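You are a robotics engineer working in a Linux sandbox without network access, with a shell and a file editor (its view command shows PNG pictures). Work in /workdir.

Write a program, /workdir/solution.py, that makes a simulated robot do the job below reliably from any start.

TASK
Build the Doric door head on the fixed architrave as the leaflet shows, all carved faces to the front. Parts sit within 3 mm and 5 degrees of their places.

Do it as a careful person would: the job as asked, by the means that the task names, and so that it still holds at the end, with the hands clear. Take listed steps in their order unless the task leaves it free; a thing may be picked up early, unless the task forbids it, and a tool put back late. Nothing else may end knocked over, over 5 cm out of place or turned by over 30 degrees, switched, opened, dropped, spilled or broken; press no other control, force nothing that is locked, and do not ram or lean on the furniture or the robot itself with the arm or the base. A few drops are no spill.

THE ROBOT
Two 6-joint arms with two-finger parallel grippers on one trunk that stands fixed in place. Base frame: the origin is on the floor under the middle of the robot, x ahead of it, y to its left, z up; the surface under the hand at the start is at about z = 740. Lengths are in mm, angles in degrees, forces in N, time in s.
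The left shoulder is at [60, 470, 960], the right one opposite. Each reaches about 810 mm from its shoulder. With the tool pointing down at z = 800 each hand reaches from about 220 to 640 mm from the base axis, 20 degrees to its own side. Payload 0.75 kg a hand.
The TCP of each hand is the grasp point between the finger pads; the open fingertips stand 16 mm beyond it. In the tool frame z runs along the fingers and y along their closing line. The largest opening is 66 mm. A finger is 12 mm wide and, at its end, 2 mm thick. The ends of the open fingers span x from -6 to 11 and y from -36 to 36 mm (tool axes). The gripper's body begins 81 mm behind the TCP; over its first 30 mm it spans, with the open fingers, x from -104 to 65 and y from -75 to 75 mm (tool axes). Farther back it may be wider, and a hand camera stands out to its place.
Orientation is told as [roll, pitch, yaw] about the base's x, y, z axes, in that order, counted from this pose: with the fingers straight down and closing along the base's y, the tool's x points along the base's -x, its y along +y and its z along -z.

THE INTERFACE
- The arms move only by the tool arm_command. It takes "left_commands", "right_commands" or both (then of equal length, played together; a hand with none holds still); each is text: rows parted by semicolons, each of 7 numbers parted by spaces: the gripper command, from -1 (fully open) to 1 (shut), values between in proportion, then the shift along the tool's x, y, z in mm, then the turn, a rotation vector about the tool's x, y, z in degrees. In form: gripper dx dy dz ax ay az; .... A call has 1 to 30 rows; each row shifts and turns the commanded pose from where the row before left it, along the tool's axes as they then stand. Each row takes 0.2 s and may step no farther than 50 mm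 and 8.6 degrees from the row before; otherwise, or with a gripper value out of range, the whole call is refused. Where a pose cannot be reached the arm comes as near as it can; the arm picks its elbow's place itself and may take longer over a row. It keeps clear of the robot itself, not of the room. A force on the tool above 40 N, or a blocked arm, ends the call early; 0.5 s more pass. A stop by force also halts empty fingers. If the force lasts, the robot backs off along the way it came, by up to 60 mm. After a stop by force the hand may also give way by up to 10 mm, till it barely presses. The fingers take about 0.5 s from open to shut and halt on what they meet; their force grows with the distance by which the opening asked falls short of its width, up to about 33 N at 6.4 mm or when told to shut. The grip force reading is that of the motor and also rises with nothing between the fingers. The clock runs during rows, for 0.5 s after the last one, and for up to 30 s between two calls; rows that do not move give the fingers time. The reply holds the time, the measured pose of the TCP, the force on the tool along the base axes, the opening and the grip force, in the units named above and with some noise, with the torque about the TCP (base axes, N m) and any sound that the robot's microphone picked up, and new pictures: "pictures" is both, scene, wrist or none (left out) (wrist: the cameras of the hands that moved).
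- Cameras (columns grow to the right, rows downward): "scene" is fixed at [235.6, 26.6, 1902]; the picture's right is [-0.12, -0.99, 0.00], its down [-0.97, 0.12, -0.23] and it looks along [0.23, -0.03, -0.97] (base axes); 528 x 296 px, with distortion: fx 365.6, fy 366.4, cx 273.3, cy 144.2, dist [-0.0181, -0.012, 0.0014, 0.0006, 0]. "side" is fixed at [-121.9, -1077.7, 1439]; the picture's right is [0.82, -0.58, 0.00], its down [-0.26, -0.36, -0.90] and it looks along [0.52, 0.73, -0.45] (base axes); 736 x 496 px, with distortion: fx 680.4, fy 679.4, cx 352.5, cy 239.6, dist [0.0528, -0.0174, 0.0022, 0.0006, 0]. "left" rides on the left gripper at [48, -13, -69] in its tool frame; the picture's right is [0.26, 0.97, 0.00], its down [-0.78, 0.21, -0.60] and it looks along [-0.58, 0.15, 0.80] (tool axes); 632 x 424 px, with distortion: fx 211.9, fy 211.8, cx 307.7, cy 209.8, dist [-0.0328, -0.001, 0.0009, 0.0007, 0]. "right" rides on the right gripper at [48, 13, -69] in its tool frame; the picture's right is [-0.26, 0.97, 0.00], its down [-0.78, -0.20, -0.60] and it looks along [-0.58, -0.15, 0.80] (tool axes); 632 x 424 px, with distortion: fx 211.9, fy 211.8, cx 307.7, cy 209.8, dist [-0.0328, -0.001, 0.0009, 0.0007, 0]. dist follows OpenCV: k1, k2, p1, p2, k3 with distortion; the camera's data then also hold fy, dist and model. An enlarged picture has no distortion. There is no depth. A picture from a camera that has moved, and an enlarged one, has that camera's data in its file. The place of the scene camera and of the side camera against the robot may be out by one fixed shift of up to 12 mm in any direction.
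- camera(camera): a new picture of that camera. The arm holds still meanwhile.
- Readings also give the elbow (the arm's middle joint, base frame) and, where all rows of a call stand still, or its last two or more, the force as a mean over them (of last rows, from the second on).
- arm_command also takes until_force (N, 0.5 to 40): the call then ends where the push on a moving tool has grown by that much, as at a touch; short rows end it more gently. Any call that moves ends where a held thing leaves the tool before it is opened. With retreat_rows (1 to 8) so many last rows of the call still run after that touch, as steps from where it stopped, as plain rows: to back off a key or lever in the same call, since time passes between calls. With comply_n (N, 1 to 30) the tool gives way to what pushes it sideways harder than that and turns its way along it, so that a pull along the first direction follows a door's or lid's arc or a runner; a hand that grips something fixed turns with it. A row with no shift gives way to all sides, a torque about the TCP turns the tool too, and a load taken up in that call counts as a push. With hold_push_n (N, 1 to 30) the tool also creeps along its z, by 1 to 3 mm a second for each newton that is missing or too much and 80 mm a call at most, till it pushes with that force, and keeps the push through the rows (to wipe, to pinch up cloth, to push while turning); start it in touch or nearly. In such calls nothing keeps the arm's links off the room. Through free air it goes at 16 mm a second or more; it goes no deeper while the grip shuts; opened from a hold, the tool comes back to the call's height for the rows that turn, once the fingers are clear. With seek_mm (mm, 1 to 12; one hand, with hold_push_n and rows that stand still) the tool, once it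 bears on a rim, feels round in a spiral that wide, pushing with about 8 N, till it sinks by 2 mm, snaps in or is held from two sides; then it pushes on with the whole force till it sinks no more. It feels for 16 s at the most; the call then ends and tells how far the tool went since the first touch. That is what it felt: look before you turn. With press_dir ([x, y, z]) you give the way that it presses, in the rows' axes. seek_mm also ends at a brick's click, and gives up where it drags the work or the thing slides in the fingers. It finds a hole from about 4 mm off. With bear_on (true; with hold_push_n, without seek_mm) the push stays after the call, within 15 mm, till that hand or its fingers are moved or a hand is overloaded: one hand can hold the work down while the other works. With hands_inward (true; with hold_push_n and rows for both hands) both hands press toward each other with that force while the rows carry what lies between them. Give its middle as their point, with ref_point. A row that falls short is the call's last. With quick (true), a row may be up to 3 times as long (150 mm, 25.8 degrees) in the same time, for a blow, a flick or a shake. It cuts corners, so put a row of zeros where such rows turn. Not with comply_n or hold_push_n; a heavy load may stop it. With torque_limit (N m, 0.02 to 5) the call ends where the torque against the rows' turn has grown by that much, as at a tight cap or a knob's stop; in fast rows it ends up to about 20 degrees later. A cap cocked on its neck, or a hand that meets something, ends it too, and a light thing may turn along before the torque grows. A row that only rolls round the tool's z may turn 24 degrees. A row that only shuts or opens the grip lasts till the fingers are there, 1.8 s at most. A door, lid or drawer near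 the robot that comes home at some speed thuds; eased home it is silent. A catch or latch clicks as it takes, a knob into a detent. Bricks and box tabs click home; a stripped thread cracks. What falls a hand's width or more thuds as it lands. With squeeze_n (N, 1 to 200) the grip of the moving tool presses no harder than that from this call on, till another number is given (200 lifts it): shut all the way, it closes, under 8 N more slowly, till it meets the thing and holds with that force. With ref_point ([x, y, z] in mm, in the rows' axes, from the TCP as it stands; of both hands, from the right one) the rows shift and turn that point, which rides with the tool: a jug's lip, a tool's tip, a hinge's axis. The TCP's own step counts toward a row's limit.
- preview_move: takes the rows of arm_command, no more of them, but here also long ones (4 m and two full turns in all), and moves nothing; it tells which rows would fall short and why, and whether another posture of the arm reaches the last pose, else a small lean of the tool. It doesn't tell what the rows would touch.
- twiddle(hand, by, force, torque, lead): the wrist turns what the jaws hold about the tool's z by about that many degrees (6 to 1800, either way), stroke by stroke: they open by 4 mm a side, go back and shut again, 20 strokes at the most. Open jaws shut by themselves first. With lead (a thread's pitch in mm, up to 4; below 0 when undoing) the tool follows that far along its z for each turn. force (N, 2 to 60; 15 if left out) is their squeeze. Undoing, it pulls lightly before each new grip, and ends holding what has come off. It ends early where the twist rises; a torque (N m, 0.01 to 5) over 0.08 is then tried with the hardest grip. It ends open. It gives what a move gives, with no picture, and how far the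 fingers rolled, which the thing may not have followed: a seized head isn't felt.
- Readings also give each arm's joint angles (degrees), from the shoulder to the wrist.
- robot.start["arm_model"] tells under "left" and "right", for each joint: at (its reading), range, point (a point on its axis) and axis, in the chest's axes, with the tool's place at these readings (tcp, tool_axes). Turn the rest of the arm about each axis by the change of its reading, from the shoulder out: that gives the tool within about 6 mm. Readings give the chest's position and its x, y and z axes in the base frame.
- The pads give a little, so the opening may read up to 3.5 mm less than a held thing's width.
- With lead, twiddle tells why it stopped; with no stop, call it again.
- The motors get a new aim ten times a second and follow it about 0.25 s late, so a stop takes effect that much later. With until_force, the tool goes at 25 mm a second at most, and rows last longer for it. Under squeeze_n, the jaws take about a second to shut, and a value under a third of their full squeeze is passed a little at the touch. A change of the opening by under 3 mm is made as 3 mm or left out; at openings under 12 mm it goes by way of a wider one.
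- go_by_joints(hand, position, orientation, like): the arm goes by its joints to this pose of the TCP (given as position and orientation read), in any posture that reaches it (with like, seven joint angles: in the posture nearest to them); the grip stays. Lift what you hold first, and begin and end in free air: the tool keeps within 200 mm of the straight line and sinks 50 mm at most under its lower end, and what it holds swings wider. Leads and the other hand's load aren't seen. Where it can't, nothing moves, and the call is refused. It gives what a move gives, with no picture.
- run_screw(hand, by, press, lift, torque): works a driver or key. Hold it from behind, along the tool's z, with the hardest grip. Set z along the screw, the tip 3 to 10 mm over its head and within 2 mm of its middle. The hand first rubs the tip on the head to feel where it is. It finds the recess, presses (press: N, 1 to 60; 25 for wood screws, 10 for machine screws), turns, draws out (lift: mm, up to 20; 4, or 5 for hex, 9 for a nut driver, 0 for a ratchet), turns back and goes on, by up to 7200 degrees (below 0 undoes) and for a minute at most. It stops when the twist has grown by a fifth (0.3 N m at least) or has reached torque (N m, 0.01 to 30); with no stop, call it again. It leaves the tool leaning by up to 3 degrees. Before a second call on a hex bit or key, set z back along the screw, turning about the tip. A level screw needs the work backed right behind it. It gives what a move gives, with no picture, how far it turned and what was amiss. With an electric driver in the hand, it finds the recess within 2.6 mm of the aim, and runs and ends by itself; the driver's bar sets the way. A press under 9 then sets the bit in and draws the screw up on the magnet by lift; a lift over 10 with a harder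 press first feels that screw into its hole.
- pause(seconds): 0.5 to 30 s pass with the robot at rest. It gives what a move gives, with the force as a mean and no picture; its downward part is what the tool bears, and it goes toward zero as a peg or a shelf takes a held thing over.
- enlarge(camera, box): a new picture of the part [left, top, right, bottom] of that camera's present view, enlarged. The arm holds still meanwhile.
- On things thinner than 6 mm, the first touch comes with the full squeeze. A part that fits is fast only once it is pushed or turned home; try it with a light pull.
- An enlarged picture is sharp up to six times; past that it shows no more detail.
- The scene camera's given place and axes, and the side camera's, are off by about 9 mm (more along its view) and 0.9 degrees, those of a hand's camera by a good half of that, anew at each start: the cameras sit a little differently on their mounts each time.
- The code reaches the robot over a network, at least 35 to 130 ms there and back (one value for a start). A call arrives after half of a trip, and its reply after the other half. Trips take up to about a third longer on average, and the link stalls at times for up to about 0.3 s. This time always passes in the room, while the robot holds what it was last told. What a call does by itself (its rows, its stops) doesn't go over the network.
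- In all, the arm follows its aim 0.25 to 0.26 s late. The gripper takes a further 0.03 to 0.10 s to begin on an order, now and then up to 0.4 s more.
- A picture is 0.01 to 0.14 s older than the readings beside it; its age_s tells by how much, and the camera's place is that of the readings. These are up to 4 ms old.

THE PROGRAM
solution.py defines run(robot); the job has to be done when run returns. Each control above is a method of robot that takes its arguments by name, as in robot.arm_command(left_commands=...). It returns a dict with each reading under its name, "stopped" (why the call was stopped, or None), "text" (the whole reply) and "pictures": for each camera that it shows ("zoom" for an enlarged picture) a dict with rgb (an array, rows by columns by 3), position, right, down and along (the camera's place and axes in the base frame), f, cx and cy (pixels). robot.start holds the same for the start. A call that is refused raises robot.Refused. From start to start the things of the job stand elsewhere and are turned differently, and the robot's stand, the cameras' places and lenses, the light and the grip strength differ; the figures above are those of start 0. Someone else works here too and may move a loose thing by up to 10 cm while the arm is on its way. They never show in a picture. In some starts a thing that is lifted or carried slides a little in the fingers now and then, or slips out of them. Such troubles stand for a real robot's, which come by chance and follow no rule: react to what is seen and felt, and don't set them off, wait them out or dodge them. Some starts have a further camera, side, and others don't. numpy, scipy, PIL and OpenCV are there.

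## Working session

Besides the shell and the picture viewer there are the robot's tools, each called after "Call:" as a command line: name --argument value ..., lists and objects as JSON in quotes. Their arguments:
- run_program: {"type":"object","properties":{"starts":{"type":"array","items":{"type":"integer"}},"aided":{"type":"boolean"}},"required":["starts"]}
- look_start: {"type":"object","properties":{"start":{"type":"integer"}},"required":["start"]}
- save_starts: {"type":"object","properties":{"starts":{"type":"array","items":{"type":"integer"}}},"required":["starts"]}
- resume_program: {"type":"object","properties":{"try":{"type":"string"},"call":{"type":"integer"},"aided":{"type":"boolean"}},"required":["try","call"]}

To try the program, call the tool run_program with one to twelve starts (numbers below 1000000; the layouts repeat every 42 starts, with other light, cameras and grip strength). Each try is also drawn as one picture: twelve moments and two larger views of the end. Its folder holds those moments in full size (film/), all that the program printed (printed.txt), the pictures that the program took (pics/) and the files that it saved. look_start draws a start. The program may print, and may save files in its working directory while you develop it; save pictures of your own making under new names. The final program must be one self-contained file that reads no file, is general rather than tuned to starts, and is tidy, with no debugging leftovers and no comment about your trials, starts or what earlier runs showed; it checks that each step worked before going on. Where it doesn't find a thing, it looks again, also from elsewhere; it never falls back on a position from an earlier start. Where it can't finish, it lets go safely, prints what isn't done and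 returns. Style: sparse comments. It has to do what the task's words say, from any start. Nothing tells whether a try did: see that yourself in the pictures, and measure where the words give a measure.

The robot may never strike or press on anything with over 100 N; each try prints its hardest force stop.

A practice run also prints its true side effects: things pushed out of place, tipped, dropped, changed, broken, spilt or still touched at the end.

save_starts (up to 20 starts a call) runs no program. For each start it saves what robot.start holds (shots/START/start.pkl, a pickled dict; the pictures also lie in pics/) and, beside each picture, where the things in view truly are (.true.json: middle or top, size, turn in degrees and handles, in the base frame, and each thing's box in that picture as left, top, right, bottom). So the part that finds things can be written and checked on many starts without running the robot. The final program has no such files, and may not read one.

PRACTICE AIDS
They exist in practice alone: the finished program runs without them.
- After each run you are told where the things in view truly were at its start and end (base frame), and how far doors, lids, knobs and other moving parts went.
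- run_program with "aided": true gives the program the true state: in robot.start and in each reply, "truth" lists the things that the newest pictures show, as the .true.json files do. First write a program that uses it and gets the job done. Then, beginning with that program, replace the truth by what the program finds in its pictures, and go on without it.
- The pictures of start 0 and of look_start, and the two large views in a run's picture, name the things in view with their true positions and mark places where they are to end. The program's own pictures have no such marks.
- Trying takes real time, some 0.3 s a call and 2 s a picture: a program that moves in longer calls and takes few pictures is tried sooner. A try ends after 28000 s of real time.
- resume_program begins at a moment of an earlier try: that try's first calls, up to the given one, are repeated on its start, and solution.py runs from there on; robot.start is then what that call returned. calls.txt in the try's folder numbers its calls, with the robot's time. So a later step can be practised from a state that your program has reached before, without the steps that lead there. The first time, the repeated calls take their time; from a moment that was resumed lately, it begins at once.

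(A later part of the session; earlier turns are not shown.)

```bash
cd /workdir && cat src/vision.py src/arms.py src/notes.py
```

```text
from shapes import *


# ---------------------------------------------------------------- fitting the models to edges in pictures

def sample(image, where):
    where = where.astype('f4')
    return cv2.remap(image, where[..., 0], where[..., 1], cv2.INTER_LINEAR, borderMode=cv2.BORDER_REPLICATE)


def camera_pose(data):
    u, _, v = np.linalg.svd(np.array([data['right'], data['down'], data['along']]).T)
    return pose(u @ v, data['position'])


class Picture:
    def __init__(self, data):
        self.rgb, self.given = data['rgb'], camera_pose(data)
        self.size = np.array(self.rgb.shape[1::-1])
        self.f, self.c = vec(data['f'], data.get('fy', data['f'])), vec(data['cx'], data['cy'])
        self.dist = np.zeros(5) if data.get('dist') is None else np.array(data['dist'], float)
        self.tone = cv2.GaussianBlur(np.sqrt(self.rgb.astype('f4') + 6), (0, 0), 0.8)
        self.gx, self.gy = (cv2.Scharr(self.tone, -1, a, b, scale=1 / 32) for a, b in ((1, 0), (0, 1)))
        self.red = 2 * np.log(self.tone[..., 0] / self.tone[..., 1])
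        self.grain = max(0.025, float(np.median(norm(self.gx[::3, ::3]))))

    def project(self, Q):
        x, y = (Q[:, :2] / np.maximum(Q[:, 2:], 1.0)).T
        k1, k2, p1, p2, k3 = self.dist
        r = np.minimum(x * x + y * y, 1.3 * norm(self.c / self.f) ** 2)
        g = 1 + r * (k1 + r * (k2 + r * k3))
        return np.c_[x * g + 2 * p1 * x * y + p2 * (r + 2 * x * x), y * g + p1 * (r + 2 * y * y) + 2 * p2 * x * y] * self.f + self.c

    def rays(self, uv):
        flat = cv2.undistortPoints(((uv - self.c) / self.f).reshape(-1, 1, 2), np.eye(3), self.dist)[:, 0]
        return unit(np.c_[flat, np.ones(len(flat))])

    def inside(self, uv, border=3):
        return ((uv > border) & (uv < self.size - 1 - border)).all(1)


class Outline:
    """The edge points of some bodies that a picture should show."""

    def __init__(self, pic, C, bodies, others, spacing=4.0, most=400):
        self.pic, eye, parts = pic, C[:3, 3], []
        for k, b in enumerate(bodies):
            s, M = b.shape, inv(C) @ b.T
            Q = apply(M, s.P)
            uv = pic.project(Q)
            step = norm(pic.project(Q + s.tangent @ M[:3, :3].T) - uv)
            view = s.P - inv(M)[:3, 3]
            rim = (view * s.face1).sum(1) * (view * s.face2).sum(1) < 0
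            ok = (Q[:, 2] > 8) & pic.inside(uv) & (rim | ~s.smooth) & (step * Q[:, 2] > 0.15 * pic.f[0])
            share = step * s.share
            i = np.flatnonzero(ok & (s.lot < share / max(spacing, share[ok].sum() / (2.5 * most))))
            parts.append((np.full(len(i), k), s.P[i], s.tangent[i], apply(b.T, s.P[i]), s.tangent[i] @ b.T[:3, :3].T, rim[i]))
        who, P, tangent, X, t, rim = (np.concatenate(c) for c in zip(*parts))
        rays, everything, distance = unit(X - eye), list(bodies) + list(others), norm(X - eye)
        i = np.flatnonzero(cast(everything, eye, rays)[0] > distance - 0.4)
        aside = unit(np.cross(t[i], rays[i])) / pic.f[0]
        if len(i) > 8:
            # of edges that fall together in the picture, one counts
            near, j = cKDTree(rays[i]).query(rays[i], 8)
            rank = distance[i] - 1000 * rim[i]
            covered = (np.abs((rays[i][j] * aside[:, None]).sum(2)) * pic.f[0] ** 2 < 1.5) & (near * pic.f[0] < 3 * spacing)
            covered &= (np.abs((aside[j] * aside[:, None]).sum(2)) * pic.f[0] ** 2 > 0.97) & (rank[j] < rank[:, None])
            single = ~(covered & (norm(np.cross(X[i][j] - X[i, None], t[i, None])) > 0.3)).any(1)
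            i, aside = i[single], aside[single]
        sides = cast(everything, eye, np.vstack([rays[i] - 2.5 * aside, rays[i] + 2.5 * aside]))[1].reshape(2, -1)
        clear = (sides != ROBOT).all(0)
        i, sides = i[clear], sides[:, clear]
        self.who, self.P, self.tangent = who[i], P[i], tangent[i]
        self.known, self.step = (sides != UNKNOWN).all(0), REDNESS[sides[1]] - REDNESS[sides[0]]
        self.place(C, bodies)

    def place(self, C, bodies):
        T = (inv(C) @ np.array([b.T for b in bodies]))[self.who]
        self.Q = np.einsum('nij,nj->ni', T[:, :3, :3], self.P) + T[:, :3, 3]
        self.uv = self.pic.project(self.Q)
        t = self.pic.project(self.Q + 0.1 * np.einsum('nij,nj->ni', T[:, :3, :3], self.tangent)) - self.uv
        self.normal = np.c_[t[:, 1], -t[:, 0]] / (norm(t)[:, None] + 1e-12)

    def search(self, reach):
        """The best few picture edges across each point, and how well they suit it."""
        pic, n = self.pic, self.normal
        s = np.arange(-reach - 2, reach + 3)
        line = self.uv[:, None] + s[None, :, None] * n[:, None]
        t = 1.5 * np.c_[-n[:, 1], n[:, 0]][:, None]
        gx, gy = (sum(sample(g, line + k * t) for k in (-1, 0, 1)) / 3 for g in (pic.gx, pic.gy))
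        nx, ny = n[:, 0, None, None], n[:, 1, None, None]
        across, along, red = norm(gx * nx + gy * ny), norm(gy * nx - gx * ny), sample(pic.red, line)
        a, m, b = across[:, 1:-3], across[:, 2:-2], across[:, 3:-1]
        peak = (m >= a) & (m > b) & (m > 2 * along[:, 2:-2]) & (m > 2 * pic.grain)
        miss = (red[:, 4:] - red[:, :-4] - self.step[:, None]) / (0.11 + 0.3 * np.abs(self.step[:, None]))
        suits = np.where(self.known[:, None], 0.15 + 0.85 * np.exp(-0.5 * miss ** 2), 0.6)
        worth = peak * suits * m / (m + 5 * pic.grain)
        where = s[2:-2] + peak * 0.5 * (a - b) / np.minimum(a - 2 * m + b, -1e-9)
        top = np.argsort(-worth, 1)[:, :4]
        self.worth = np.take_along_axis(worth, top, 1)
        self.found = self.uv[:, None] + np.take_along_axis(where, top, 1)[..., None] * n[:, None]
        # parallel model edges close by compete for the same picture edge
        j = cKDTree(self.uv).query(self.uv, list(range(1, min(len(n), 12) + 1)))[1]
        to = self.uv[j] - self.uv[:, None]
        off = (to * n[:, None]).sum(2)
        beside = (np.abs((n[j] * n[:, None]).sum(2)) > 0.985) & (norm(to) < 20)
        self.rivals = np.c_[np.where(beside & (off < -0.5), off, -99).max(1), np.where(beside & (off > 0.5), off, 99).min(1)]

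    def match(self, sigma):
        """Each point's distance to its edge and that match's weight."""
        d = ((self.found - self.uv[:, None]) * self.normal[:, None]).sum(2)
        near = np.exp(-0.5 * (d / sigma) ** 2)
        rivals = np.exp(-0.5 * ((d[..., None] - self.rivals[:, None]) / sigma) ** 2).sum(2)
        p = self.worth * near
        own = p * near / (near + rivals + 1e-12)
        self.fit = p.max(1)
        return (own * d).sum(1) / (own.sum(1) + 1e-9), own.sum(1) / (p.sum(1) + 0.15)

    def pull(self):
        """Pixels along the normal per mm of motion, in the camera's axes."""
        n = self.normal * self.pic.f / self.Q[:, 2:]
        return np.c_[n, -(n * self.Q[:, :2]).sum(1) / self.Q[:, 2]]


class Fit:
    """Fits a camera's pose and those of some bodies to pictures taken from one place.

    `camera` and the values of `priors` are an expected pose and its covariance; bodies without one stay put.
    """

    def __init__(self, pics, C, camera, bodies, priors, others=(), sigmas=(2.5, 1.6, 1.0, 0.8), most=400):
        self.C, self.bodies = C, [b.moved(b.T) for b in bodies]
        for turn, sigma in enumerate(sigmas):
            if turn in (0, len(sigmas) // 2):
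                self.outlines = [Outline(p, self.C, self.bodies, others, 4.0, most) for p in pics]
                self.outlines = [o for o in self.outlines if len(o.who)]
            for o in self.outlines:
                o.search(int(2.5 * sigma + 2))
            for _ in range(4):
                self.improve(sigma, camera, [priors.get(b) for b in bodies])
        count, hits = np.zeros(len(bodies)), np.zeros(len(bodies))
        for o in self.outlines:
            o.match(0.9)
            count += np.bincount(o.who, minlength=len(bodies))
            hits += np.bincount(o.who, o.fit, len(bodies))
        self.score, self.support = hits.sum() / max(count.sum(), 1), hits.sum() - 0.2 * count.sum()
        self.T, self.count = {b: c.T for b, c in zip(bodies, self.bodies)}, dict(zip(bodies, count))
        self.scores = dict(zip(bodies, hits / np.maximum(count, 1)))

    def improve(self, sigma, camera, priors):
        free = [k for k, prior in enumerate(priors) if prior]
        poses = [self.C] + [self.bodies[k].T for k in free]
        middles = np.array([b.middle for b in self.bodies])
        pivots = [self.C[:3, 3]] + [middles[k] for k in free]
        H, g = np.zeros((6 * len(poses),) * 2), np.zeros(6 * len(poses))
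        for o in self.outlines:
            d, w = o.match(sigma)
            pull, X = o.pull() @ self.C[:3, :3].T, apply(self.C, o.Q)
            own = np.c_[pull, np.cross(X - middles[o.who], pull) * RAD]
            J = np.hstack([-np.c_[pull, np.cross(X - pivots[0], pull) * RAD]] + [own * (o.who == k)[:, None] for k in free])
            w = w / (2 * max(sigma, 1.0)) ** 2
            H += J.T @ (J * w[:, None])
            g += J.T @ (w * d)
        for i, (expected, cov) in enumerate([camera or (self.C, 1e-12 * np.eye(6))] + [priors[k] for k in free]):
            block, W = slice(6 * i, 6 * i + 6), np.linalg.inv(cov)
            H[block, block] += W
            g[block] -= W @ offset(poses[i], expected, pivots[i])
        self.cov = np.linalg.inv(H)
        poses = [nudge(T, d, about) for T, d, about in zip(poses, 1.2 * (self.cov @ g).reshape(-1, 6), pivots)]
        self.C = poses[0]
        for k, T in zip(free, poses[1:]):
            self.bodies[k].T = T
        for o in self.outlines:
            o.place(self.C, self.bodies)


def edge_maps(pic, blur, small):
    """Per edge direction: how much of an edge, and of a step in redness, lies near each pixel."""
    xx, xy, yy = ((a * b).sum(2) for a, b in ((pic.gx, pic.gx), (pic.gx, pic.gy), (pic.gy, pic.gy)))
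    red_x, red_y = (cv2.Sobel(pic.red, -1, a, b, scale=1 / 8) for a, b in ((1, 0), (0, 1)))
    maps = []
    for w in np.arange(8, dtype='f4') * np.float32(np.pi / 8):
        c, s = np.cos(w), np.sin(w)
        power = np.maximum(c * c * xx + 2 * c * s * xy + s * s * yy, 0)
        facing = np.square(np.square(power / (xx + yy + 1e-9)))
        both = np.dstack([facing * power / (power + (6 * pic.grain) ** 2), facing * (c * red_x + s * red_y)])
        both = cv2.resize(both, None, fx=1 / small, fy=1 / small, interpolation=cv2.INTER_AREA)
        edge, step = cv2.split(cv2.GaussianBlur(both, (0, 0), blur / small) * blur)
        maps.append(np.dstack([edge - cv2.blur(edge, (int(8 * blur / small) | 1,) * 2), np.clip(2.5 * step, -0.6, 0.6)]))
    return np.array(maps)


def rough_poses(pic, C, bodies, others, reach, rolls, backs, blur=3.0, keep=4):
    """Camera poses, panned by up to `reach` pixels, from which the bodies would look as pictured."""
    o = Outline(pic, C, bodies, others, 5.0, 120)
    if len(o.who) < 12:
        return []
    small = 2
    maps = edge_maps(pic, blur, small)
    some = np.random.default_rng(0).permutation(len(o.who))[:450]
    angle = np.round(np.arctan2(o.normal[some, 1], o.normal[some, 0]) / np.pi * 8).astype(int) % 16
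    step = (o.step * o.known)[some] * np.where(angle < 8, 1, -1)
    Q, uv = o.Q[some], o.uv[some]
    z = unit(np.median(Q, 0))
    x = unit(np.cross([0, 1, 0], z))
    axes = np.array([x, np.cross(z, x), z])
    slopes = [(pic.project(Q @ rot(0.1 * a).T) - uv) * 10 for a in axes] + [pic.project(Q + z) - uv]
    g = np.arange(-int(reach / blur), int(reach / blur) + 1) * blur / pic.f[0] / RAD
    pans = np.array([p for p in product(g, g) if np.hypot(*p) <= 1.05 * g[-1]])
    panned = (pans[:, :1, None] * slopes[0] + pans[:, 1:, None] * slopes[1]).astype('f4') / small
    h, w = maps.shape[1:3]
    found = []
    for roll, back in product(rolls, backs):
        u, v = (panned + ((uv + roll * slopes[2] + back * slopes[3] + 0.5) / small).astype('f4')).astype('i4').transpose(2, 0, 1)
        seen = (u >= 0) & (u < w) & (v >= 0) & (v < h)
        got = maps.reshape(-1, 2)[np.where(seen, (angle % 8 * h + v) * w + u, 0)]
        score = ((got[..., 0] + 3 * got[..., 1] * step) * seen).mean(1)
        found += [(score[i], *pans[i], roll, back) for i in np.argsort(-score)[:40]]
    best = []
    for f in np.array(sorted(found, reverse=True)):
        if len(best) < keep and all(norm(f[1:3] - other[1:3]) * RAD * pic.f[0] > 2.2 * blur for other in best):
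            best.append(f)
    return [C @ inv(pose(rot(f[1:4] @ axes), f[4] * z)) for f in best]
from vision import *
from notes import *


# ---------------------------------------------------------------- the arms: calibration and control

PAD = vec(2, 0, 8)


class Setback(Exception):
    """A step didn't work; the state has to be looked at afresh."""


class Arm:
    """One arm. Its true tool pose is base * chain(readings + offsets), learnt from what its camera sees."""
    OPEN = 66.0
    FRICTION = vec(0.13, 0.84, 0.32, 0.18, 0.12, 0.11)
    # joint offsets, camera mount, base, and joint errors that hold only near one posture
    DOUBT = np.r_[1.2, 1.2, 1.2, 2, 2, 2.5, [5] * 3, [0.5] * 3, 16, 16, 2, 0.3, 0.3, 1, 0.05, 0.08, 0.1, 0.12, 0.12, 0.12]

    def __init__(self, name, start):
        self.name, self.side = name, 1 if name == 'left' else -1
        self.chain = Chain(vec(*start['arm_model'][name]['point'][1]) + np.round(start['chest position']))
        self.x, self.cov = np.zeros(24), np.diag(self.DOUBT ** 2)
        self.opening, self.known_aim, self.parked, self.calibrated = self.OPEN, False, False, False
        self.held = self.hold = self.taken = self.release = None
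        self.q = self.aim = None
        self.read(start)
        self.lens = inv(self.chain.tool(self.q)) @ camera_pose(start['pictures'][name])
        self.aim, self.bias, self.heading = self.q.copy(), np.zeros(6), np.zeros(6)

    def read(self, reply):
        roll, pitch, yaw = reply[self.name + '_orientation']
        q = self.chain.joints(pose(rz(yaw) @ ry(pitch) @ rx(roll) @ DOWN, reply[self.name + '_position']))
        if self.q is not None:
            self.forget(np.exp(-(np.abs(q - self.q).max() / 25) ** 2))
        self.q, self.gap, self.angles = q, reply[self.name + '_finger_gap'], reply[self.name + '_joint angles']

    def forget(self, keep):
        scale = np.r_[np.ones(18), np.full(6, keep)]
        self.x, self.cov = self.x * scale, self.cov * np.outer(scale, scale) + np.diag((1 - scale ** 2) * self.DOUBT ** 2)

    def base(self):
        return nudge(np.eye(4), self.x[12:18], self.chain.shoulder)

    def tool(self, q=None):
        return self.base() @ self.chain.tool((self.q if q is None else q) + self.x[:6] + self.x[18:])

    def joints(self, T):
        return self.chain.joints(inv(self.base()) @ T) - self.x[:6] - self.x[18:]

    def mount(self):
        return nudge(self.lens, self.x[6:12], self.lens[:3, 3])

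    def expect(self, q):
        """The camera's pose at these readings, its covariance and its slope against the calibration."""
        T = self.tool(q)
        C = T @ self.mount()
        J = self.chain.jacobian(q + self.x[:6], apply(inv(self.base()), C[:3, 3]))
        base = np.eye(6)
        base[:3, 3:] = np.cross(np.eye(3), C[:3, 3] - self.chain.shoulder).T * RAD
        H = np.hstack([J, np.kron(np.eye(2), T[:3, :3]), base, J])
        return C, H @ self.cov @ H.T + spread(0.15, 0.05), H

    def learn(self, q, seen, seen_cov):
        C, S, H = self.expect(q)
        gain = self.cov @ H.T @ np.linalg.inv(S)
        change = gain @ offset(seen, C, C[:3, 3])
        self.x = self.x + change
        self.cov = self.cov - gain @ (S - seen_cov) @ gain.T + np.diag((0.04 * change) ** 2 + (0.002 * self.DOUBT) ** 2)

    def sag(self, q):
        _, points, _ = self.chain.frames(q)
        elbow, wrist = norm((points[2:4] - points[0])[:, :2])
        return vec(0, -0.0013 * elbow - 0.0018 * wrist, -0.0017 * (wrist - elbow), 0, 0, 0)

    def lead(self, path):
        """The aims that draw the joints along a path against their friction."""
        aims, last = [], self.q.copy()
        for q in path:
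            moves = np.abs(q - last) > 0.02
            self.heading = np.where(moves, np.sign(q - last), self.heading)
            last = np.where(moves, q, last)
            aims.append(q + self.bias + self.sag(q) + self.heading * self.FRICTION)
        return aims

    def note_lag(self, share):
        """Whatever a joint trails its aim by, beyond its sag and friction, is put down to bias."""
        self.bias = self.bias + share * (self.aim - self.q - self.sag(self.q) - self.heading * self.FRICTION - self.bias)

    def correction(self, error, about, weights):
        """Joint changes for a small error; joints that would have to turn round are left out where they can be."""
        J, e = weights @ self.chain.jacobian(self.q, about), weights @ error
        best = (e @ e, np.zeros(6))
        for used in product((0, 1), repeat=6):
            A = J * used
            d = np.linalg.solve(A.T @ A + 0.3 * np.eye(6), A.T @ e)
            slop = (0.03 + 0.15 * self.FRICTION * (d * self.heading < 0)) * norm(A, 0)
            cost = norm(A @ d - e) ** 2 + slop @ slop
            if cost < best[0]:
                best = (cost, d)
        return best[1]

    def rows(self, aims):
        rows, T = [], self.chain.tool(self.aim)
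        for aim in aims:
            step = inv(T) @ self.chain.tool(aim)
            T = T @ step
            rows.append(' '.join('%.4f' % v for v in (1 - 2 * self.opening / self.OPEN, *step[:3, 3], *rotvec(step[:3, :3]))))
        return ';'.join(rows)


class Arms:
    def __init__(self, robot):
        self.robot = robot
        self.both = [Arm(name, robot.start) for name in ('left', 'right')]

    def read(self, reply):
        for arm in self.both:
            arm.read(reply)
            if arm.held:
                arm.held.T = arm.tool() @ arm.hold
        return reply

    def take_aim(self, arm):
        """Makes the robot's commanded pose a known one again; for free air only."""
        if not arm.known_aim:
            aim = arm.q + arm.sag(arm.q)
            T = arm.chain.tool(aim)
            R = T[:3, :3] @ DOWN
            turns = vec(np.arctan2(R[2, 1], R[2, 2]), -np.arcsin(R[2, 0]), np.arctan2(R[1, 0], R[0, 0])) / RAD
            try:
                self.read(self.robot.go_by_joints(hand=arm.name, position=T[:3, 3].tolist(), orientation=turns.tolist(),
                                                  like=list(arm.angles)))
            except self.robot.Refused:
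                return
            arm.aim, arm.bias, arm.heading, arm.known_aim = aim, np.zeros(6), np.zeros(6), True

    def send(self, aims, rest=1, **options):
        """Plays equally long lists of joint aims, cut into rows that the robot takes."""
        paths = {arm: [arm.aim] for arm in aims}
        for step in zip(*aims.values()):
            n = 1
            for (arm, path), aim in zip(paths.items(), step):
                mm, deg = apart(arm.chain.tool(path[-1]), arm.chain.tool(aim))
                n = max(n, int(max(mm / 44, deg / 7.8, np.abs(aim - path[-1]).max() / 12)) + 1)
            for path, aim in zip(paths.values(), step):
                path += list(np.linspace(path[-1], aim, n + 1)[1:])
        paths = {arm: path[1:] + path[-1:] * rest for arm, path in paths.items()}
        for i in range(0, max(map(len, paths.values())), 30):
            rows = {arm.name + '_commands': arm.rows(path[i:i + 30]) for arm, path in paths.items()}
            reply = self.read(self.robot.arm_command(**rows, **options))
            for arm, path in paths.items():
                arm.aim = path[i:i + 30][-1]
            if reply['stopped']:
                for arm in paths:
                    arm.aim, arm.bias, arm.known_aim = arm.q + arm.sag(arm.q), np.zeros(6), False
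                raise Setback('a move was stopped: %s' % reply['stopped'])
            if any(arm.held and arm.gap < 12 for arm in paths):
                raise Setback('a part has slipped out')

    def follow(self, paths, rest=1, learn=1.0):
        self.send({arm: arm.lead(path) for arm, path in paths.items()}, rest)
        for arm in paths:
            arm.note_lag(learn)

    def glide(self, goals, step=12.0, **options):
        """Moves the tools along straight lines."""
        n = max(int(max(mm / step, deg / 6)) + 1 for mm, deg in (apart(arm.tool(), T) for arm, T in goals.items()))
        self.follow({arm: [arm.joints(blend(arm.tool(), T, (i + 1) / n)) for i in range(n)] for arm, T in goals.items()}, **options)

    def settle(self, goals, slack, turn, axes=None, points=None, tries=4):
        """Brings the tools to their goals within `slack` mm along the axes.

        Tells by how many times that it missed; infinite if something is in the way.
        """
        for attempt in range(tries + 1):
            paths, worst = {}, 0
            for arm, T in goals.items():
                weights = np.kron(np.eye(2), (T[:3, :3] if axes is None else axes).T) / np.r_[slack, [turn] * 3][:, None]
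                about = apply(arm.tool(), points[arm] if points else PAD)
                error = offset(T, arm.tool(), about)
                note('   settle', arm.name[0], error, np.abs(weights @ error).max())  #D
                if attempt and norm(error[:3]) > 8:
                    return np.inf
                worst = max(worst, np.abs(weights @ error).max())
                if np.abs(weights @ error).max() > 1:
                    paths[arm] = [arm.q + 0.85 * arm.correction(error, about, weights)]
            if not paths or attempt == tries:
                return worst
            self.follow(paths)

    def grip(self, openings, wait=2):
        for arm, mm in openings.items():
            arm.opening = float(np.clip(mm, 0, arm.OPEN))
        self.send({arm: [arm.aim] for arm in openings}, wait)
import numpy as np,time
np.set_printoptions(suppress=True,precision=1,linewidth=200)
LOG={}
def note(*a):
    if 'f' in LOG: print(*[round(float(x),2) if isinstance(x,(float,np.floating)) else x for x in a],file=LOG['f'],flush=True)
def keep(*a,**k):
    if 'keep' in LOG: LOG['keep'](*a,**k)
```

```bash
cd /workdir && cat src/overhead.py src/planning.py
```

```text
from arms import *


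# ---------------------------------------------------------------- the view from above

FAR_X, LEFT_Y, DEPTH = 1040, 700, 900


def overhead(robot, fix):
    """Enlarged scene pictures, stitched into a view straight down with one pixel to the millimetre."""
    data = robot.camera(camera='scene')['pictures']['scene']
    wide = Picture(data)
    C = fix @ wide.given
    x, y, height = C[:3, 3] - TABLE_Z * UP
    axes = np.array([[0, -1, 0], [-1, 0, 0], [0, 0, -1.0]])
    K = np.array([[height, 0, LEFT_Y - y], [0, height, FAR_X - x], [0, 0, 1]])
    spots = np.array(list(product(range(200, 961, 20), range(-580, 581, 20), (TABLE_Z, TABLE_Z + 80))))
    uv = wide.project(apply(inv(C), spots))
    uv = uv[wide.inside(uv, 0)]
    tile, first = wide.size / 4, uv.min(0)
    views = [data]
    for cell in np.unique((uv - first) // (0.93 * tile), axis=0):
        corner = np.clip(first + 0.93 * tile * cell - 2, 0, wide.size - tile).astype(int)
        views.append(robot.enlarge(camera='scene', box=[*corner.tolist(), *(corner + tile).astype(int).tolist()])['pictures']['zoom'])
    rgb = np.zeros((DEPTH, 2 * LEFT_Y, 3), np.uint8)
    for v in views:
        k = np.array([[v['f'], 0, v['cx']], [0, v.get('fy', v['f']), v['cy']], [0, 0, 1]])
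        warp = K @ axes @ (fix @ camera_pose(v))[:3, :3] @ np.linalg.inv(k)
        layer = cv2.warpPerspective(v['rgb'], warp, rgb.shape[1::-1], flags=cv2.INTER_CUBIC, borderMode=cv2.BORDER_REPLICATE)
        covers = cv2.warpPerspective(v['rgb'][..., 0] | 1, warp, rgb.shape[1::-1], flags=cv2.INTER_NEAREST) > 0
        gain = np.median((rgb[covers][::50] + 1.0) / (layer[covers][::50] + 1.0), 0) if v is not data and covers.any() else 0.8
        rgb[covers] = np.clip(layer[covers] * gain, 1, 255)
    return Picture(dict(rgb=rgb, f=height, cx=K[0, 2], cy=K[1, 2], position=C[:3, 3], right=axes[0], down=axes[1], along=axes[2]))


TINTS = dict(leaflet=(0.06, 0.9), architrave=(0.08, 0.36), corona=(0.08, 0.3), band=(0.08, 0.3), crown=(0.3, 0.9),
             triglyph=(0.28, 0.9), panel=(0.07, 0.29), dentil=(0.24, 0.62))
LYING = spread((15, 15, 0.2), (0.2, 0.2, 15))


def laid(shape, R, spot):
    """The pose of a part turned by R that rests with its middle over a spot."""
    p = spot - R @ shape.middle
    p[2] = spot[2] - (shape.corners @ R[2]).min()
    return pose(R, p)


class TopView:
    """Finds parts in the view from above by their tint and outline; it works at half size."""

    def __init__(self, pic, C):
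        self.pic, self.C = pic, C
        self.red = cv2.resize(pic.red - np.median(pic.red[150:750, 200:1200]), None, fx=0.5, fy=0.5, interpolation=cv2.INTER_AREA)
        green = ((np.abs(self.red) < 0.055) & (pic.rgb[::2, ::2, 1] > 0)).astype('u1')
        _, labels, stats, _ = cv2.connectedComponentsWithStats(cv2.morphologyEx(green, cv2.MORPH_OPEN, np.ones((9, 9))))
        table = cv2.minAreaRect(hull2(np.argwhere(labels == 1 + stats[1:, 4].argmax())[:, ::-1]))
        self.spare = cv2.fillConvexPoly(np.zeros(green.shape, 'f4'), hull2(cv2.boxPoints(table)), 1)
        self.known = []

    def silhouette(self, body):
        uv = [(self.pic.project(apply(inv(self.C) @ body.T, piece)) - 0.5) / 2 for piece in body.shape.pieces]
        corner = np.floor(np.vstack(uv).min(0)).astype(int) - 3
        mask = np.zeros((np.ceil(np.vstack(uv).max(0)).astype(int) + 4 - corner)[::-1], 'u1')
        for points in uv:
            cv2.fillConvexPoly(mask, hull2(8 * (points - corner)), 1, shift=3)
        return mask, corner

    def claim(self, body):
        mask, corner = self.silhouette(body)
        self.spare *= 1 - cv2.warpAffine(cv2.dilate(mask, np.ones((3, 3))), np.c_[np.eye(2), corner], self.spare.shape[::-1])
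        self.known.append(body)

    def tint(self, kind):
        lo, hi = TINTS[kind]
        tint = np.clip(np.minimum(self.red - lo, hi - self.red) / 0.03, -1, 1)
        if kind == 'leaflet':
            tint = cv2.morphologyEx(cv2.morphologyEx(tint, cv2.MORPH_CLOSE, np.ones((5, 5))), cv2.MORPH_OPEN, np.ones((49, 49)))
        return tint * self.spare

    def slide(self, body, tint, reach):
        """The best place for a body within `reach` pixels, and how well its silhouette suits there."""
        mask, corner = self.silhouette(body)
        ring = cv2.dilate(mask, np.ones((5, 5))) - mask
        pattern, r = (mask / mask.sum() - 0.6 * (body.kind != 'leaflet') * ring / ring.sum()).astype('f4'), int(reach / 2)
        window = cv2.warpAffine(tint, np.c_[np.eye(2), r - corner], (mask.shape[1] + 2 * r, mask.shape[0] + 2 * r))
        _, score, _, (u, v) = cv2.minMaxLoc(cv2.matchTemplate(window, pattern, cv2.TM_CCORR))
        middle = body.middle
        spot = self.spot(self.pic.project(apply(inv(self.C), middle[None]))[0] + 2 * vec(u - r, v - r), middle[2])
        return score / 1.6, body.moved(at(*(spot - middle)) @ body.T)

    def spot(self, uv, z):
        ray = self.C[:3, :3] @ self.pic.rays(uv)[0]
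        return self.C[:3, 3] + ray * (z - self.C[2, 3]) / ray[2]

    def blobs(self, tint, area):
        """The patches of a tint that cover more than so many pixels, each with a pixel deep inside it."""
        _, labels, stats, _ = cv2.connectedComponentsWithStats(cv2.morphologyEx((tint > 0).astype('u1'), cv2.MORPH_OPEN, np.ones((4, 4))))
        for i in np.argsort(-stats[1:, 4]) + 1:
            if 4 * stats[i, 4] > area:
                depth = cv2.distanceTransform((labels == i).astype('u1'), cv2.DIST_L2, 3)
                core = np.argwhere(depth > 0.75 * depth.max())
                yield tuple(stats[i]), 2.0 * core[norm(core - core.mean(0)).argmin(), ::-1]

    def refine(self, body, tint):
        if body.kind == 'leaflet':
            return self.slide(body, tint, 6)
        fit = Fit([self.pic], self.C, None, [body], {body: (body.T, LYING)}, self.known, (4, 3, 2, 1.2, 0.8, 0.8), 200)
        body = body.moved(fit.T[body])
        return max(self.slide(body, tint, 3)[0], 0) * fit.score, body

    def explain(self, kind, blob, tint, rests):
        """The pose of that kind of part that suits a blob best."""
        shape = SHAPES[kind]
        spot, size = np.r_[self.spot(blob, TABLE_Z + shape.middle[2])[:2], TABLE_Z], norm(shape.hi - shape.lo)
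        yaws = np.arange(-105, -74, 1.5) if kind in ('leaflet', 'architrave') else np.arange(0, 360, 2.5 if size > 200 else 12)
        tried = [self.slide(Body(kind, laid(shape, rz(yaw) @ R, spot)), tint, min(0.5 * size, 120)) for R in rests for yaw in yaws]
        tried.sort(key=lambda t: -t[0])
        picked = []
        for score, body in tried:
            if score > max(0.2, tried[0][0] - 0.2) and all(max(apart(body.T, other.T)[1], norm(body.middle - other.middle)) > 28 for other in picked):
                picked.append(body)
        results = [self.refine(self.slide(body, tint, 10)[1], tint) for body in picked[:4 + 4 * len(rests)]]
        return max(((score * (1 if body.T[2, 2] > 0.9 else 0.9), body) for score, body in results), default=(0, None), key=lambda r: r[0])

    def find(self, kind, count, tumbled=False):
        """Up to `count` parts of a kind among what is not yet claimed."""
        sizes = np.sort(SHAPES[kind].hi - SHAPES[kind].lo)
        rests = RESTS[:1 if not tumbled else 4 if sizes[2] > 200 else 6]
        found, results = [], {}
        while len(found) < count:
            tint = self.tint(kind)
            blobs = self.blobs(tint, 0.3 * sizes[0] * sizes[2 if sizes[2] > 200 else 1])
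            results = {key: results.get(key) or self.explain(kind, blob, tint, rests) for key, blob in blobs}
            score, body = max(results.values(), default=(0, None), key=lambda r: r[0])
            if score < 0.17:
                break
            note('  found', kind, score, body.middle, rotvec(body.T[:3, :3]))  #D
            self.claim(body)
            found.append(body)
            results = {key: r for key, r in results.items() if r[1] is None or norm(r[1].middle - body.middle) > 2 * sizes[2]}
        return found


class CloseView(TopView):
    """The same for a hand's picture, in which a stray part may also be seen against the known ones."""

    def __init__(self, pic, C, known):
        self.pic, self.C = pic, C
        red = cv2.resize(pic.red, None, fx=0.5, fy=0.5, interpolation=cv2.INTER_AREA)
        uv = 2.0 * np.argwhere(np.ones(red.shape))[:, ::-1] + 0.5
        self.stuff = cast(known, C[:3, 3], pic.rays(uv) @ C[:3, :3].T)[1].reshape(red.shape)
        self.red = red - np.median(np.append(red[self.stuff == TABLE], 0))

    def tint(self, kind):
        own, behind = REDNESS[SHAPES[kind].stuff[0]], REDNESS[self.stuff]
        self.spare = cv2.erode(((self.stuff < PAPER) & (np.abs(own - behind) > 0.15)).astype('f4'), np.ones((3, 3)))
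        unlike = np.clip((np.abs(self.red - behind) - np.where(self.stuff == TABLE, 0, 0.14)) / 0.03, -1, 1)
        return np.minimum(super().tint(kind), unlike * self.spare).astype('f4')
from overhead import *


# ---------------------------------------------------------------- room for the hand

def lattice(xs, ys, zs):
    return np.array(list(product(xs, ys, zs)), float)


def finger_points():
    points = []
    for z in (16, 12, 8, 3, -3, -10, -18, -27, -36, -45, -58):
        s = min((16 - z) / 60, 1)
        xs = np.linspace(-4 - 24 * s, 10 + 18 * s, 3 + int(4 * s))
        points += [(x, 0, z) for x in xs] + [(x, 2 + 24 * s, z) for x in xs[::2]]
    return np.array(points)


FINGER, LENS = finger_points(), vec(48, 0, -69)
PALM = np.vstack([lattice(np.linspace(-36, 30, 6), np.linspace(-78, 78, 12), [-69]), lattice([-36, 30], np.linspace(-78, 78, 9), [-102]),
                  lattice([35, 48, 62], [-27, -13, 0, 13, 27], [-68, -80, -93]),
                  lattice(np.linspace(-119, -59, 5), [-24, -8, 8, 24], [-87, -137]), lattice([-119], [-24, 0, 24], [-112]),
                  *(np.c_[circle(0, 0, 42, 10), np.full(10, z)] for z in (-125, -160, -200, -240))])


def hand_points(opening):
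    one = FINGER + (0, opening / 2, 0)
    return np.vstack([one, one * (1, -1, 1), PALM])


class Obstacles:
    """Upright boxes over the footprints of things; all that lies under a top counts as solid."""

    def __init__(self, bodies, fixtures=()):
        rows = []
        for corners in [apply(b.T, piece) for b in bodies for piece in b.shape.pieces] + list(fixtures):
            (x, y), (a, b), turn = cv2.minAreaRect(corners[:, :2].astype('f4'))
            rows.append((x, y, a / 2, b / 2, np.cos(turn * RAD), np.sin(turn * RAD), corners[:, 2].max()))
        self.boxes = np.array(rows, 'f4').reshape(-1, 7)

    def plus(self, bodies):
        more = Obstacles(bodies)
        more.boxes = np.vstack([self.boxes, more.boxes])
        return more

    def landings(self, shape, turns, start, ray):
        """For each turn, the pose in which a part that comes along a ray first bears on something."""
        P = (shape.P[::len(shape.P) // 50] - shape.middle) @ turns.transpose(0, 2, 1)
        way = np.zeros(len(turns))
        for _ in range(16):
            X = P + (start + way[:, None] * ray)[:, None]
            way += np.maximum(np.minimum(self.clearance(X) + 2, (TABLE_Z - X[..., 2].min(1)) / ray[2]), 0)
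        return [pose(R, start + t * ray - R @ shape.middle) for R, t in zip(turns, way)]

    def clearance(self, P, most=30.0):
        """The least distance of each set of points (..., n, 3) from the boxes."""
        flat = P.reshape(-1, 3).astype('f4')
        best = np.full(len(flat), most, 'f4')
        lo, hi = flat.min(0) - most, flat.max(0) + most
        for x, y, a, b, c, s, top in self.boxes:
            wx, wy = abs(c) * a + abs(s) * b, abs(s) * a + abs(c) * b
            if top > lo[2] and x + wx > lo[0] and x - wx < hi[0] and y + wy > lo[1] and y - wy < hi[1]:
                i = np.flatnonzero(flat[:, 2] < top + most)
                dx, dy, dz = flat[i, 0] - x, flat[i, 1] - y, flat[i, 2] - top
                d = np.array([np.abs(c * dx + s * dy) - a, np.abs(c * dy - s * dx) - b, dz])
                best[i] = np.minimum(best[i], np.sqrt((np.maximum(d, 0) ** 2).sum(0)) + np.minimum(d.max(0), 0))
        return best.reshape(P.shape[:-1]).min(-1)


# ---------------------------------------------------------------- grasps

def pinches(axis, width, centres, risk, angles, play=6.0, skews=(0,), tips=(0,), backs=(0,)):
    """Grasps that close along an axis of a part, with the pads at the centres, turned about that axis by the angles.

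    With `skews` and `tips` the fingers come askew by so many degrees, and turn or tip the standing part as they shut;
    `backs` make the grip shallower by so many mm.
    """
    e, start = np.eye(3)[axis], -UP if axis < 2 else vec(0, 1, 0)
    rows = []
    for centre, angle, flip, skew, tip, back in product(centres, angles, (1, -1), skews, tips, backs):
        z = rot(angle * e) @ start
        T = pose(np.array([np.cross(flip * e, z), flip * e, z]).T, centre - back * z) @ at(*-PAD)
        taking = nudge(T, vec(0, 0, 0, tip, 0, skew), vec(*centre))
        rows.append((T, taking, width, min(width + 2 * play, Arm.OPEN), risk + abs(skew) / 20 + abs(tip) / 12 + back / 3))
    return rows


class Grasps:
    """Tool poses in a part's frame when holding and when taking it, with width, opening to come with, and risk."""

    def __init__(self, *groups):
        self.T, self.taking, self.width, self.opening, self.risk = (np.array(c, float) for c in zip(*sum(groups, [])))
        self.points = np.array([np.vstack([hand_points(opening), hand_points(width)[:2 * len(FINGER)]])
                                for opening, width in zip(self.opening, self.width)], 'f4')

    def distrust(self, g):
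        P = apply(self.taking, PALM[::25])
        self.risk += 1.5 * np.exp(-(norm(P - P[g]).mean(1) / 30) ** 2)

    def blindness(self, shape):
        """The risk that comes of the camera's standing too steeply over the part to see its foot."""
        eye = apply(self.T, LENS[None])[:, 0]
        beside = np.maximum(eye - shape.hi, shape.lo - eye)[:, :2].max(1)
        return np.maximum(28 - np.arctan2(beside, eye[:, 2]) / RAD, 0) / 3

    def costs(self, arm, body, obstacles, lift=0.0, least=1.1, taking=False):
        """How awkward each grasp is for a part that is also to be held `lift` mm higher."""
        tools = body.T @ (self.taking if taking else self.T)
        q = np.array([arm.joints(raised(tools, h)) for h in (0, lift)])
        usable = arm.chain.allows(q).all(0) & (tools[:, 2, 2] < -0.2)
        if taking and (body.T[2, 2] < 0.9 or body.perched):
            usable &= (self.taking == self.T).all((1, 2))
        i = np.flatnonzero(usable)
        P = apply(tools[i].astype('f4'), self.points[i])
        above = P[..., 2].min(1, initial=np.inf) > TABLE_Z + least + 0.7
        i, P, cost = i[above], P[above], np.full(len(tools), np.inf)
        if len(i):
            q, (blades, palm, shut) = q[:, i], np.split(P, [2 * len(FINGER), -2 * len(FINGER)], 1)
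            around = obstacles.plus([body])
            room = np.min([around.clearance(blades, 10), 0.6 * around.clearance(palm, 16), obstacles.clearance(shut, 10) + 1], 0)
            strain = (np.maximum(55 - q[..., 2].min(0), 0) / 12) ** 2 + np.maximum(25 - q[..., 4].min(0), 0) / 6
            strain += np.maximum(np.abs(q[0, :, 5]) - 110, 0) / 60 + np.maximum(np.abs(q[0, :, 3]) - 90, 0) / 30
            cost[i] = np.where(room > least, self.risk[i] + strain + 1.5 * (1 + tools[i, 2, 2]) + 5 / np.maximum(room, 1), np.inf)
        return cost


def held_as(arm):
    return Grasps([(inv(arm.hold), inv(arm.hold), arm.gap, arm.release, 0)])


def shoves(body, heading):
    """Poses of the shut fingers behind a part that is to be pushed along the y axis turned by the heading."""
    frame = inv(body.T) @ pose(rz(heading), body.middle)
    _, rear, foot = apply(inv(frame), body.shape.corners).min(0)
    rows = pinches(1, 0, [(0, rear - gap, foot + 14) for gap in (9, 20)], 0, TILTS[::3], 0, tips=(-20, 0, 20, 40))
    return Grasps([(frame @ T, frame @ T, 0, 0, 0) for _, T, *_ in rows])


def presses(x, y, z):
    """Poses of the shut fingers with their lowest edge 4 mm over a spot on a part."""
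    rows = []
    for heading, tilt, roll in product((-30, 0, 30), range(0, 61, 10), range(0, 360, 90)):
        R = rz(heading) @ rx(tilt) @ rz(roll) @ DOWN
        P = hand_points(0) @ R.T
        T = pose(R, vec(x, y, z + 4) - P[P[:, 2] < P[:, 2].min() + 0.5].mean(0))
        rows.append((T, T, 0, 0, abs(heading) / 60))
    return Grasps(rows)


ROUND, TILTS = np.arange(0, 360, 10), np.arange(-60, 61, 5)
GRASPS = dict(
    triglyph=Grasps(pinches(0, 52, [(0, -7, 53), (0, 7, 53)], 0.3, ROUND), pinches(0, 52, [(0, 0, 33)], 0.6, ROUND),
                    pinches(1, 40, [(0, 0, 53), (0, 0, 33)], 0.3, ROUND), pinches(1, 40, [(-15, 0, 53), (15, 0, 53)], 0.6, TILTS)),
    panel=Grasps(pinches(1, 33, [(0, 0.6, 50)], 0.9, np.arange(-75, 76, 5)),
                 pinches(1, 33, [(x, 0.6, 42) for x in (-8, 0, 8)], 0.4, np.arange(-75, 76, 5)),
                 pinches(1, 33, [(0, 0.6, 32.5)], 0.6, ROUND),
                 pinches(1, 28.1, [(x, 3.05, 57.5) for x in (-23, 23)], 1.2, np.arange(-75, 76, 5), 8),
                 pinches(1, 33, [(0, 0.6, 42)], 1.0, (-60, -50, -40, -30, 30, 40, 50, 60), 16, (-45, -35, -25, -15, 15, 25, 35, 45)),
                 pinches(1, 33, [(0, 0.6, 45)], 1.0, range(-45, 46, 15), 16, (-20, 0, 20), (-30, -22, -14, 14, 22, 30)),
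                 pinches(0, 61.1, [(0, 15, 32.5), (0, 17.5, 32.5), (0, -14, 32.5), (0, -15.8, 32.5)], 5.0, ROUND)),
    dentil=Grasps(pinches(0, 28, [(0, -13, 15)], 0, range(-60, 26, 5), 5), pinches(0, 28, [(0, -14.5, 15.5)], 0, range(30, 66, 5), 5),
                  pinches(0, 28, [(0, -9, 11.5)], 0.7, ROUND, 5, backs=(0, 4)),
                  pinches(1, 27.7, [(0, -4.05, 15), (0, -4.05, 11.5)], 0.7, ROUND, 5, backs=(0, 4)),
                  pinches(2, 23, [(0, -7, 11.5), (0, -3, 11.5)], 0.7, ROUND, 5, backs=(0, 4)),
                  pinches(0, 28, [(0, -9, 14)], 2.5, TILTS[::2], 10, (-30, -15, 15, 30)),
                  pinches(1, 27.7, [(0, -4.05, 14)], 3.0, TILTS[::2], 10, (-30, -15, 15, 30))))
PRESSES = dict(triglyph=presses(0, 0, 78), panel=presses(0, 3, 65), dentil=presses(0, 1, 23))


def board_grasps(kind, width, z):
    """For one hand near the middle, and for two at the ends, where the cameras had best look past the ends."""
    half = SHAPES[kind].hi[0]
    GRASPS[kind] = Grasps(*(pinches(1, width, [(x, 0, z)], (x / 20) ** 2, TILTS) for x in range(-45, 46, 15)))
    ends = Grasps(pinches(1, width, [(s * (half - d), 0, z) for s in (-1, 1) for d in (20, 35, 50)], 0, TILTS))
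    ends.risk += np.maximum(half + 50 - np.abs(apply(ends.T, LENS[None])[:, 0, 0]), 0) / 15
    return ends


BOARDS = dict(band=board_grasps('band', 42, 26), corona=board_grasps('corona', 58, 13.5), crown=board_grasps('crown', 57.8, 20))


# ---------------------------------------------------------------- paths

def ease(t):
    t = np.clip(t, 0, 1)
    return t * t * (3 - 2 * t)


def lifted(arm, T, by, reach=585):
    """The tool so much higher, and drawn in as far as the wrist's reach then demands."""
    wrist = T[:3, 3] - T[:3, 2] * Chain.HAND - apply(arm.base(), arm.chain.shoulder)
    out = np.sqrt(max(max(norm(wrist), reach) ** 2 - (wrist[2] + by) ** 2, 1))
    return at(*wrist[:2] * min(out / norm(wrist[:2]) - 1, 0), by) @ T


def stride(arm, elbow):
    """The longest step in mm; a stretched arm that carries a board turns speed into readings of force."""
    return np.clip(0.4 * (elbow - 40), 3, 22) if arm.held and arm.held.kind in BOARDS else 44


STEPS = np.linspace(0, 1, 41)
ACROSS, ARCH = ease((STEPS - 0.12) / 0.76), ease(STEPS / 0.3) * ease((1 - STEPS) / 0.3)
HEIGHTS = (0, 15, 30, 50, 75, 100, 130, 165, 200)
BOWS = sorted(product(HEIGHTS, (0, 50, 110)), key=lambda b: b[0] + 1.5 * b[1])


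def timed(arms, tools, P, obstacles, margin=1.0):
    """Joint paths through the tool poses, slow at both ends; None unless they are in reach and keep the points P clear."""
    q = np.array([arm.joints(T) for arm, T in zip(arms, tools)])
    jumps = np.abs(np.diff(q, axis=1)).max((0, 2))
    if jumps.max() > 25 or not arms[0].chain.allows(q[:, 4:-4], 8).all():
        return None
    room = np.minimum(obstacles.clearance(P), P[..., 2].min(1) - TABLE_Z)
    gone = [norm(P - P[i]).mean(1) for i in (0, -1)]
    need = np.minimum(20, np.minimum(room[0] + 0.15 * gone[0], room[-1] + 0.15 * gone[1]) - 2)
    if (room < np.minimum(need, margin * need)).any():
        return None
    elbow = q[:, 1:, 2].min(0)
    top_step, top_turn = stride(arms[0], elbow), np.clip(0.12 * (elbow - 25), 2.5, 10)
    pace = np.maximum(norm(np.diff(P, axis=0)).max(1) / np.minimum(10 + 0.3 * np.minimum(*gone)[1:], top_step),
                      np.maximum(jumps / 10, np.abs(np.diff(q[..., :3], axis=1)).max((0, 2)) / top_turn))
    clock = np.r_[0, np.cumsum(pace + 1e-6)]
    ticks = np.linspace(0, clock[-1], int(clock[-1]) + 2)[1:]
    return {arm: list(np.array([np.interp(ticks, clock, joint) for joint in path.T]).T) for arm, path in zip(arms, q)}


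def route(arm, start, end, obstacles, points, margin=1.0, bows=BOWS):
    """A joint path that bows up and back as little as it needs to keep the points (tool frame) clear; None if there is none."""
    by_joints = [arm.tool(start + k * (end - start)) for k in ACROSS]
    upright = [pose(blend(by_joints[0], by_joints[-1], k)[:3, :3], T[:3, 3]) for k, T in zip(ACROSS, by_joints)]
    heavy = arm.held and arm.held.kind in BOARDS
    ways = [upright] if heavy else [upright, by_joints] if arm.held else [by_joints]
    for (height, back), plain in product(bows, ways):
        tools = np.array([lifted(arm, at(-back * h) @ T, height * h, 550 if heavy else 585) for T, h in zip(plain, ARCH)])
        paths = timed([arm], [tools], apply(tools, points), obstacles, margin)
        if paths:
            return paths[arm]
    return None


def shared_route(arms, goal, obstacles):
    """The same for a board that both hands hold."""
    body = arms[0].held
    points = np.vstack([body.shape.P[::12]] + [apply(inv(arm.hold), hand_points(arm.gap)) for arm in arms])
    starts = [arm.tool() @ arm.hold for arm in arms]
    lead = np.abs(goal[2, 3] - starts[0][2, 3]) * (ease(STEPS / 0.5) - ACROSS)[::1 if goal[2, 3] > starts[0][2, 3] else -1]
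    for margin, height in product((1, 0.5), HEIGHTS):
        poses = [np.array([raised(blend(T, goal, k), h) for k, h in zip(ACROSS, lead + height * ARCH)]) for T in starts]
        paths = timed(arms, [T @ inv(arm.hold) for arm, T in zip(arms, poses)], apply(poses[0], points), obstacles, margin)
        if paths:
            return paths
    return None
```

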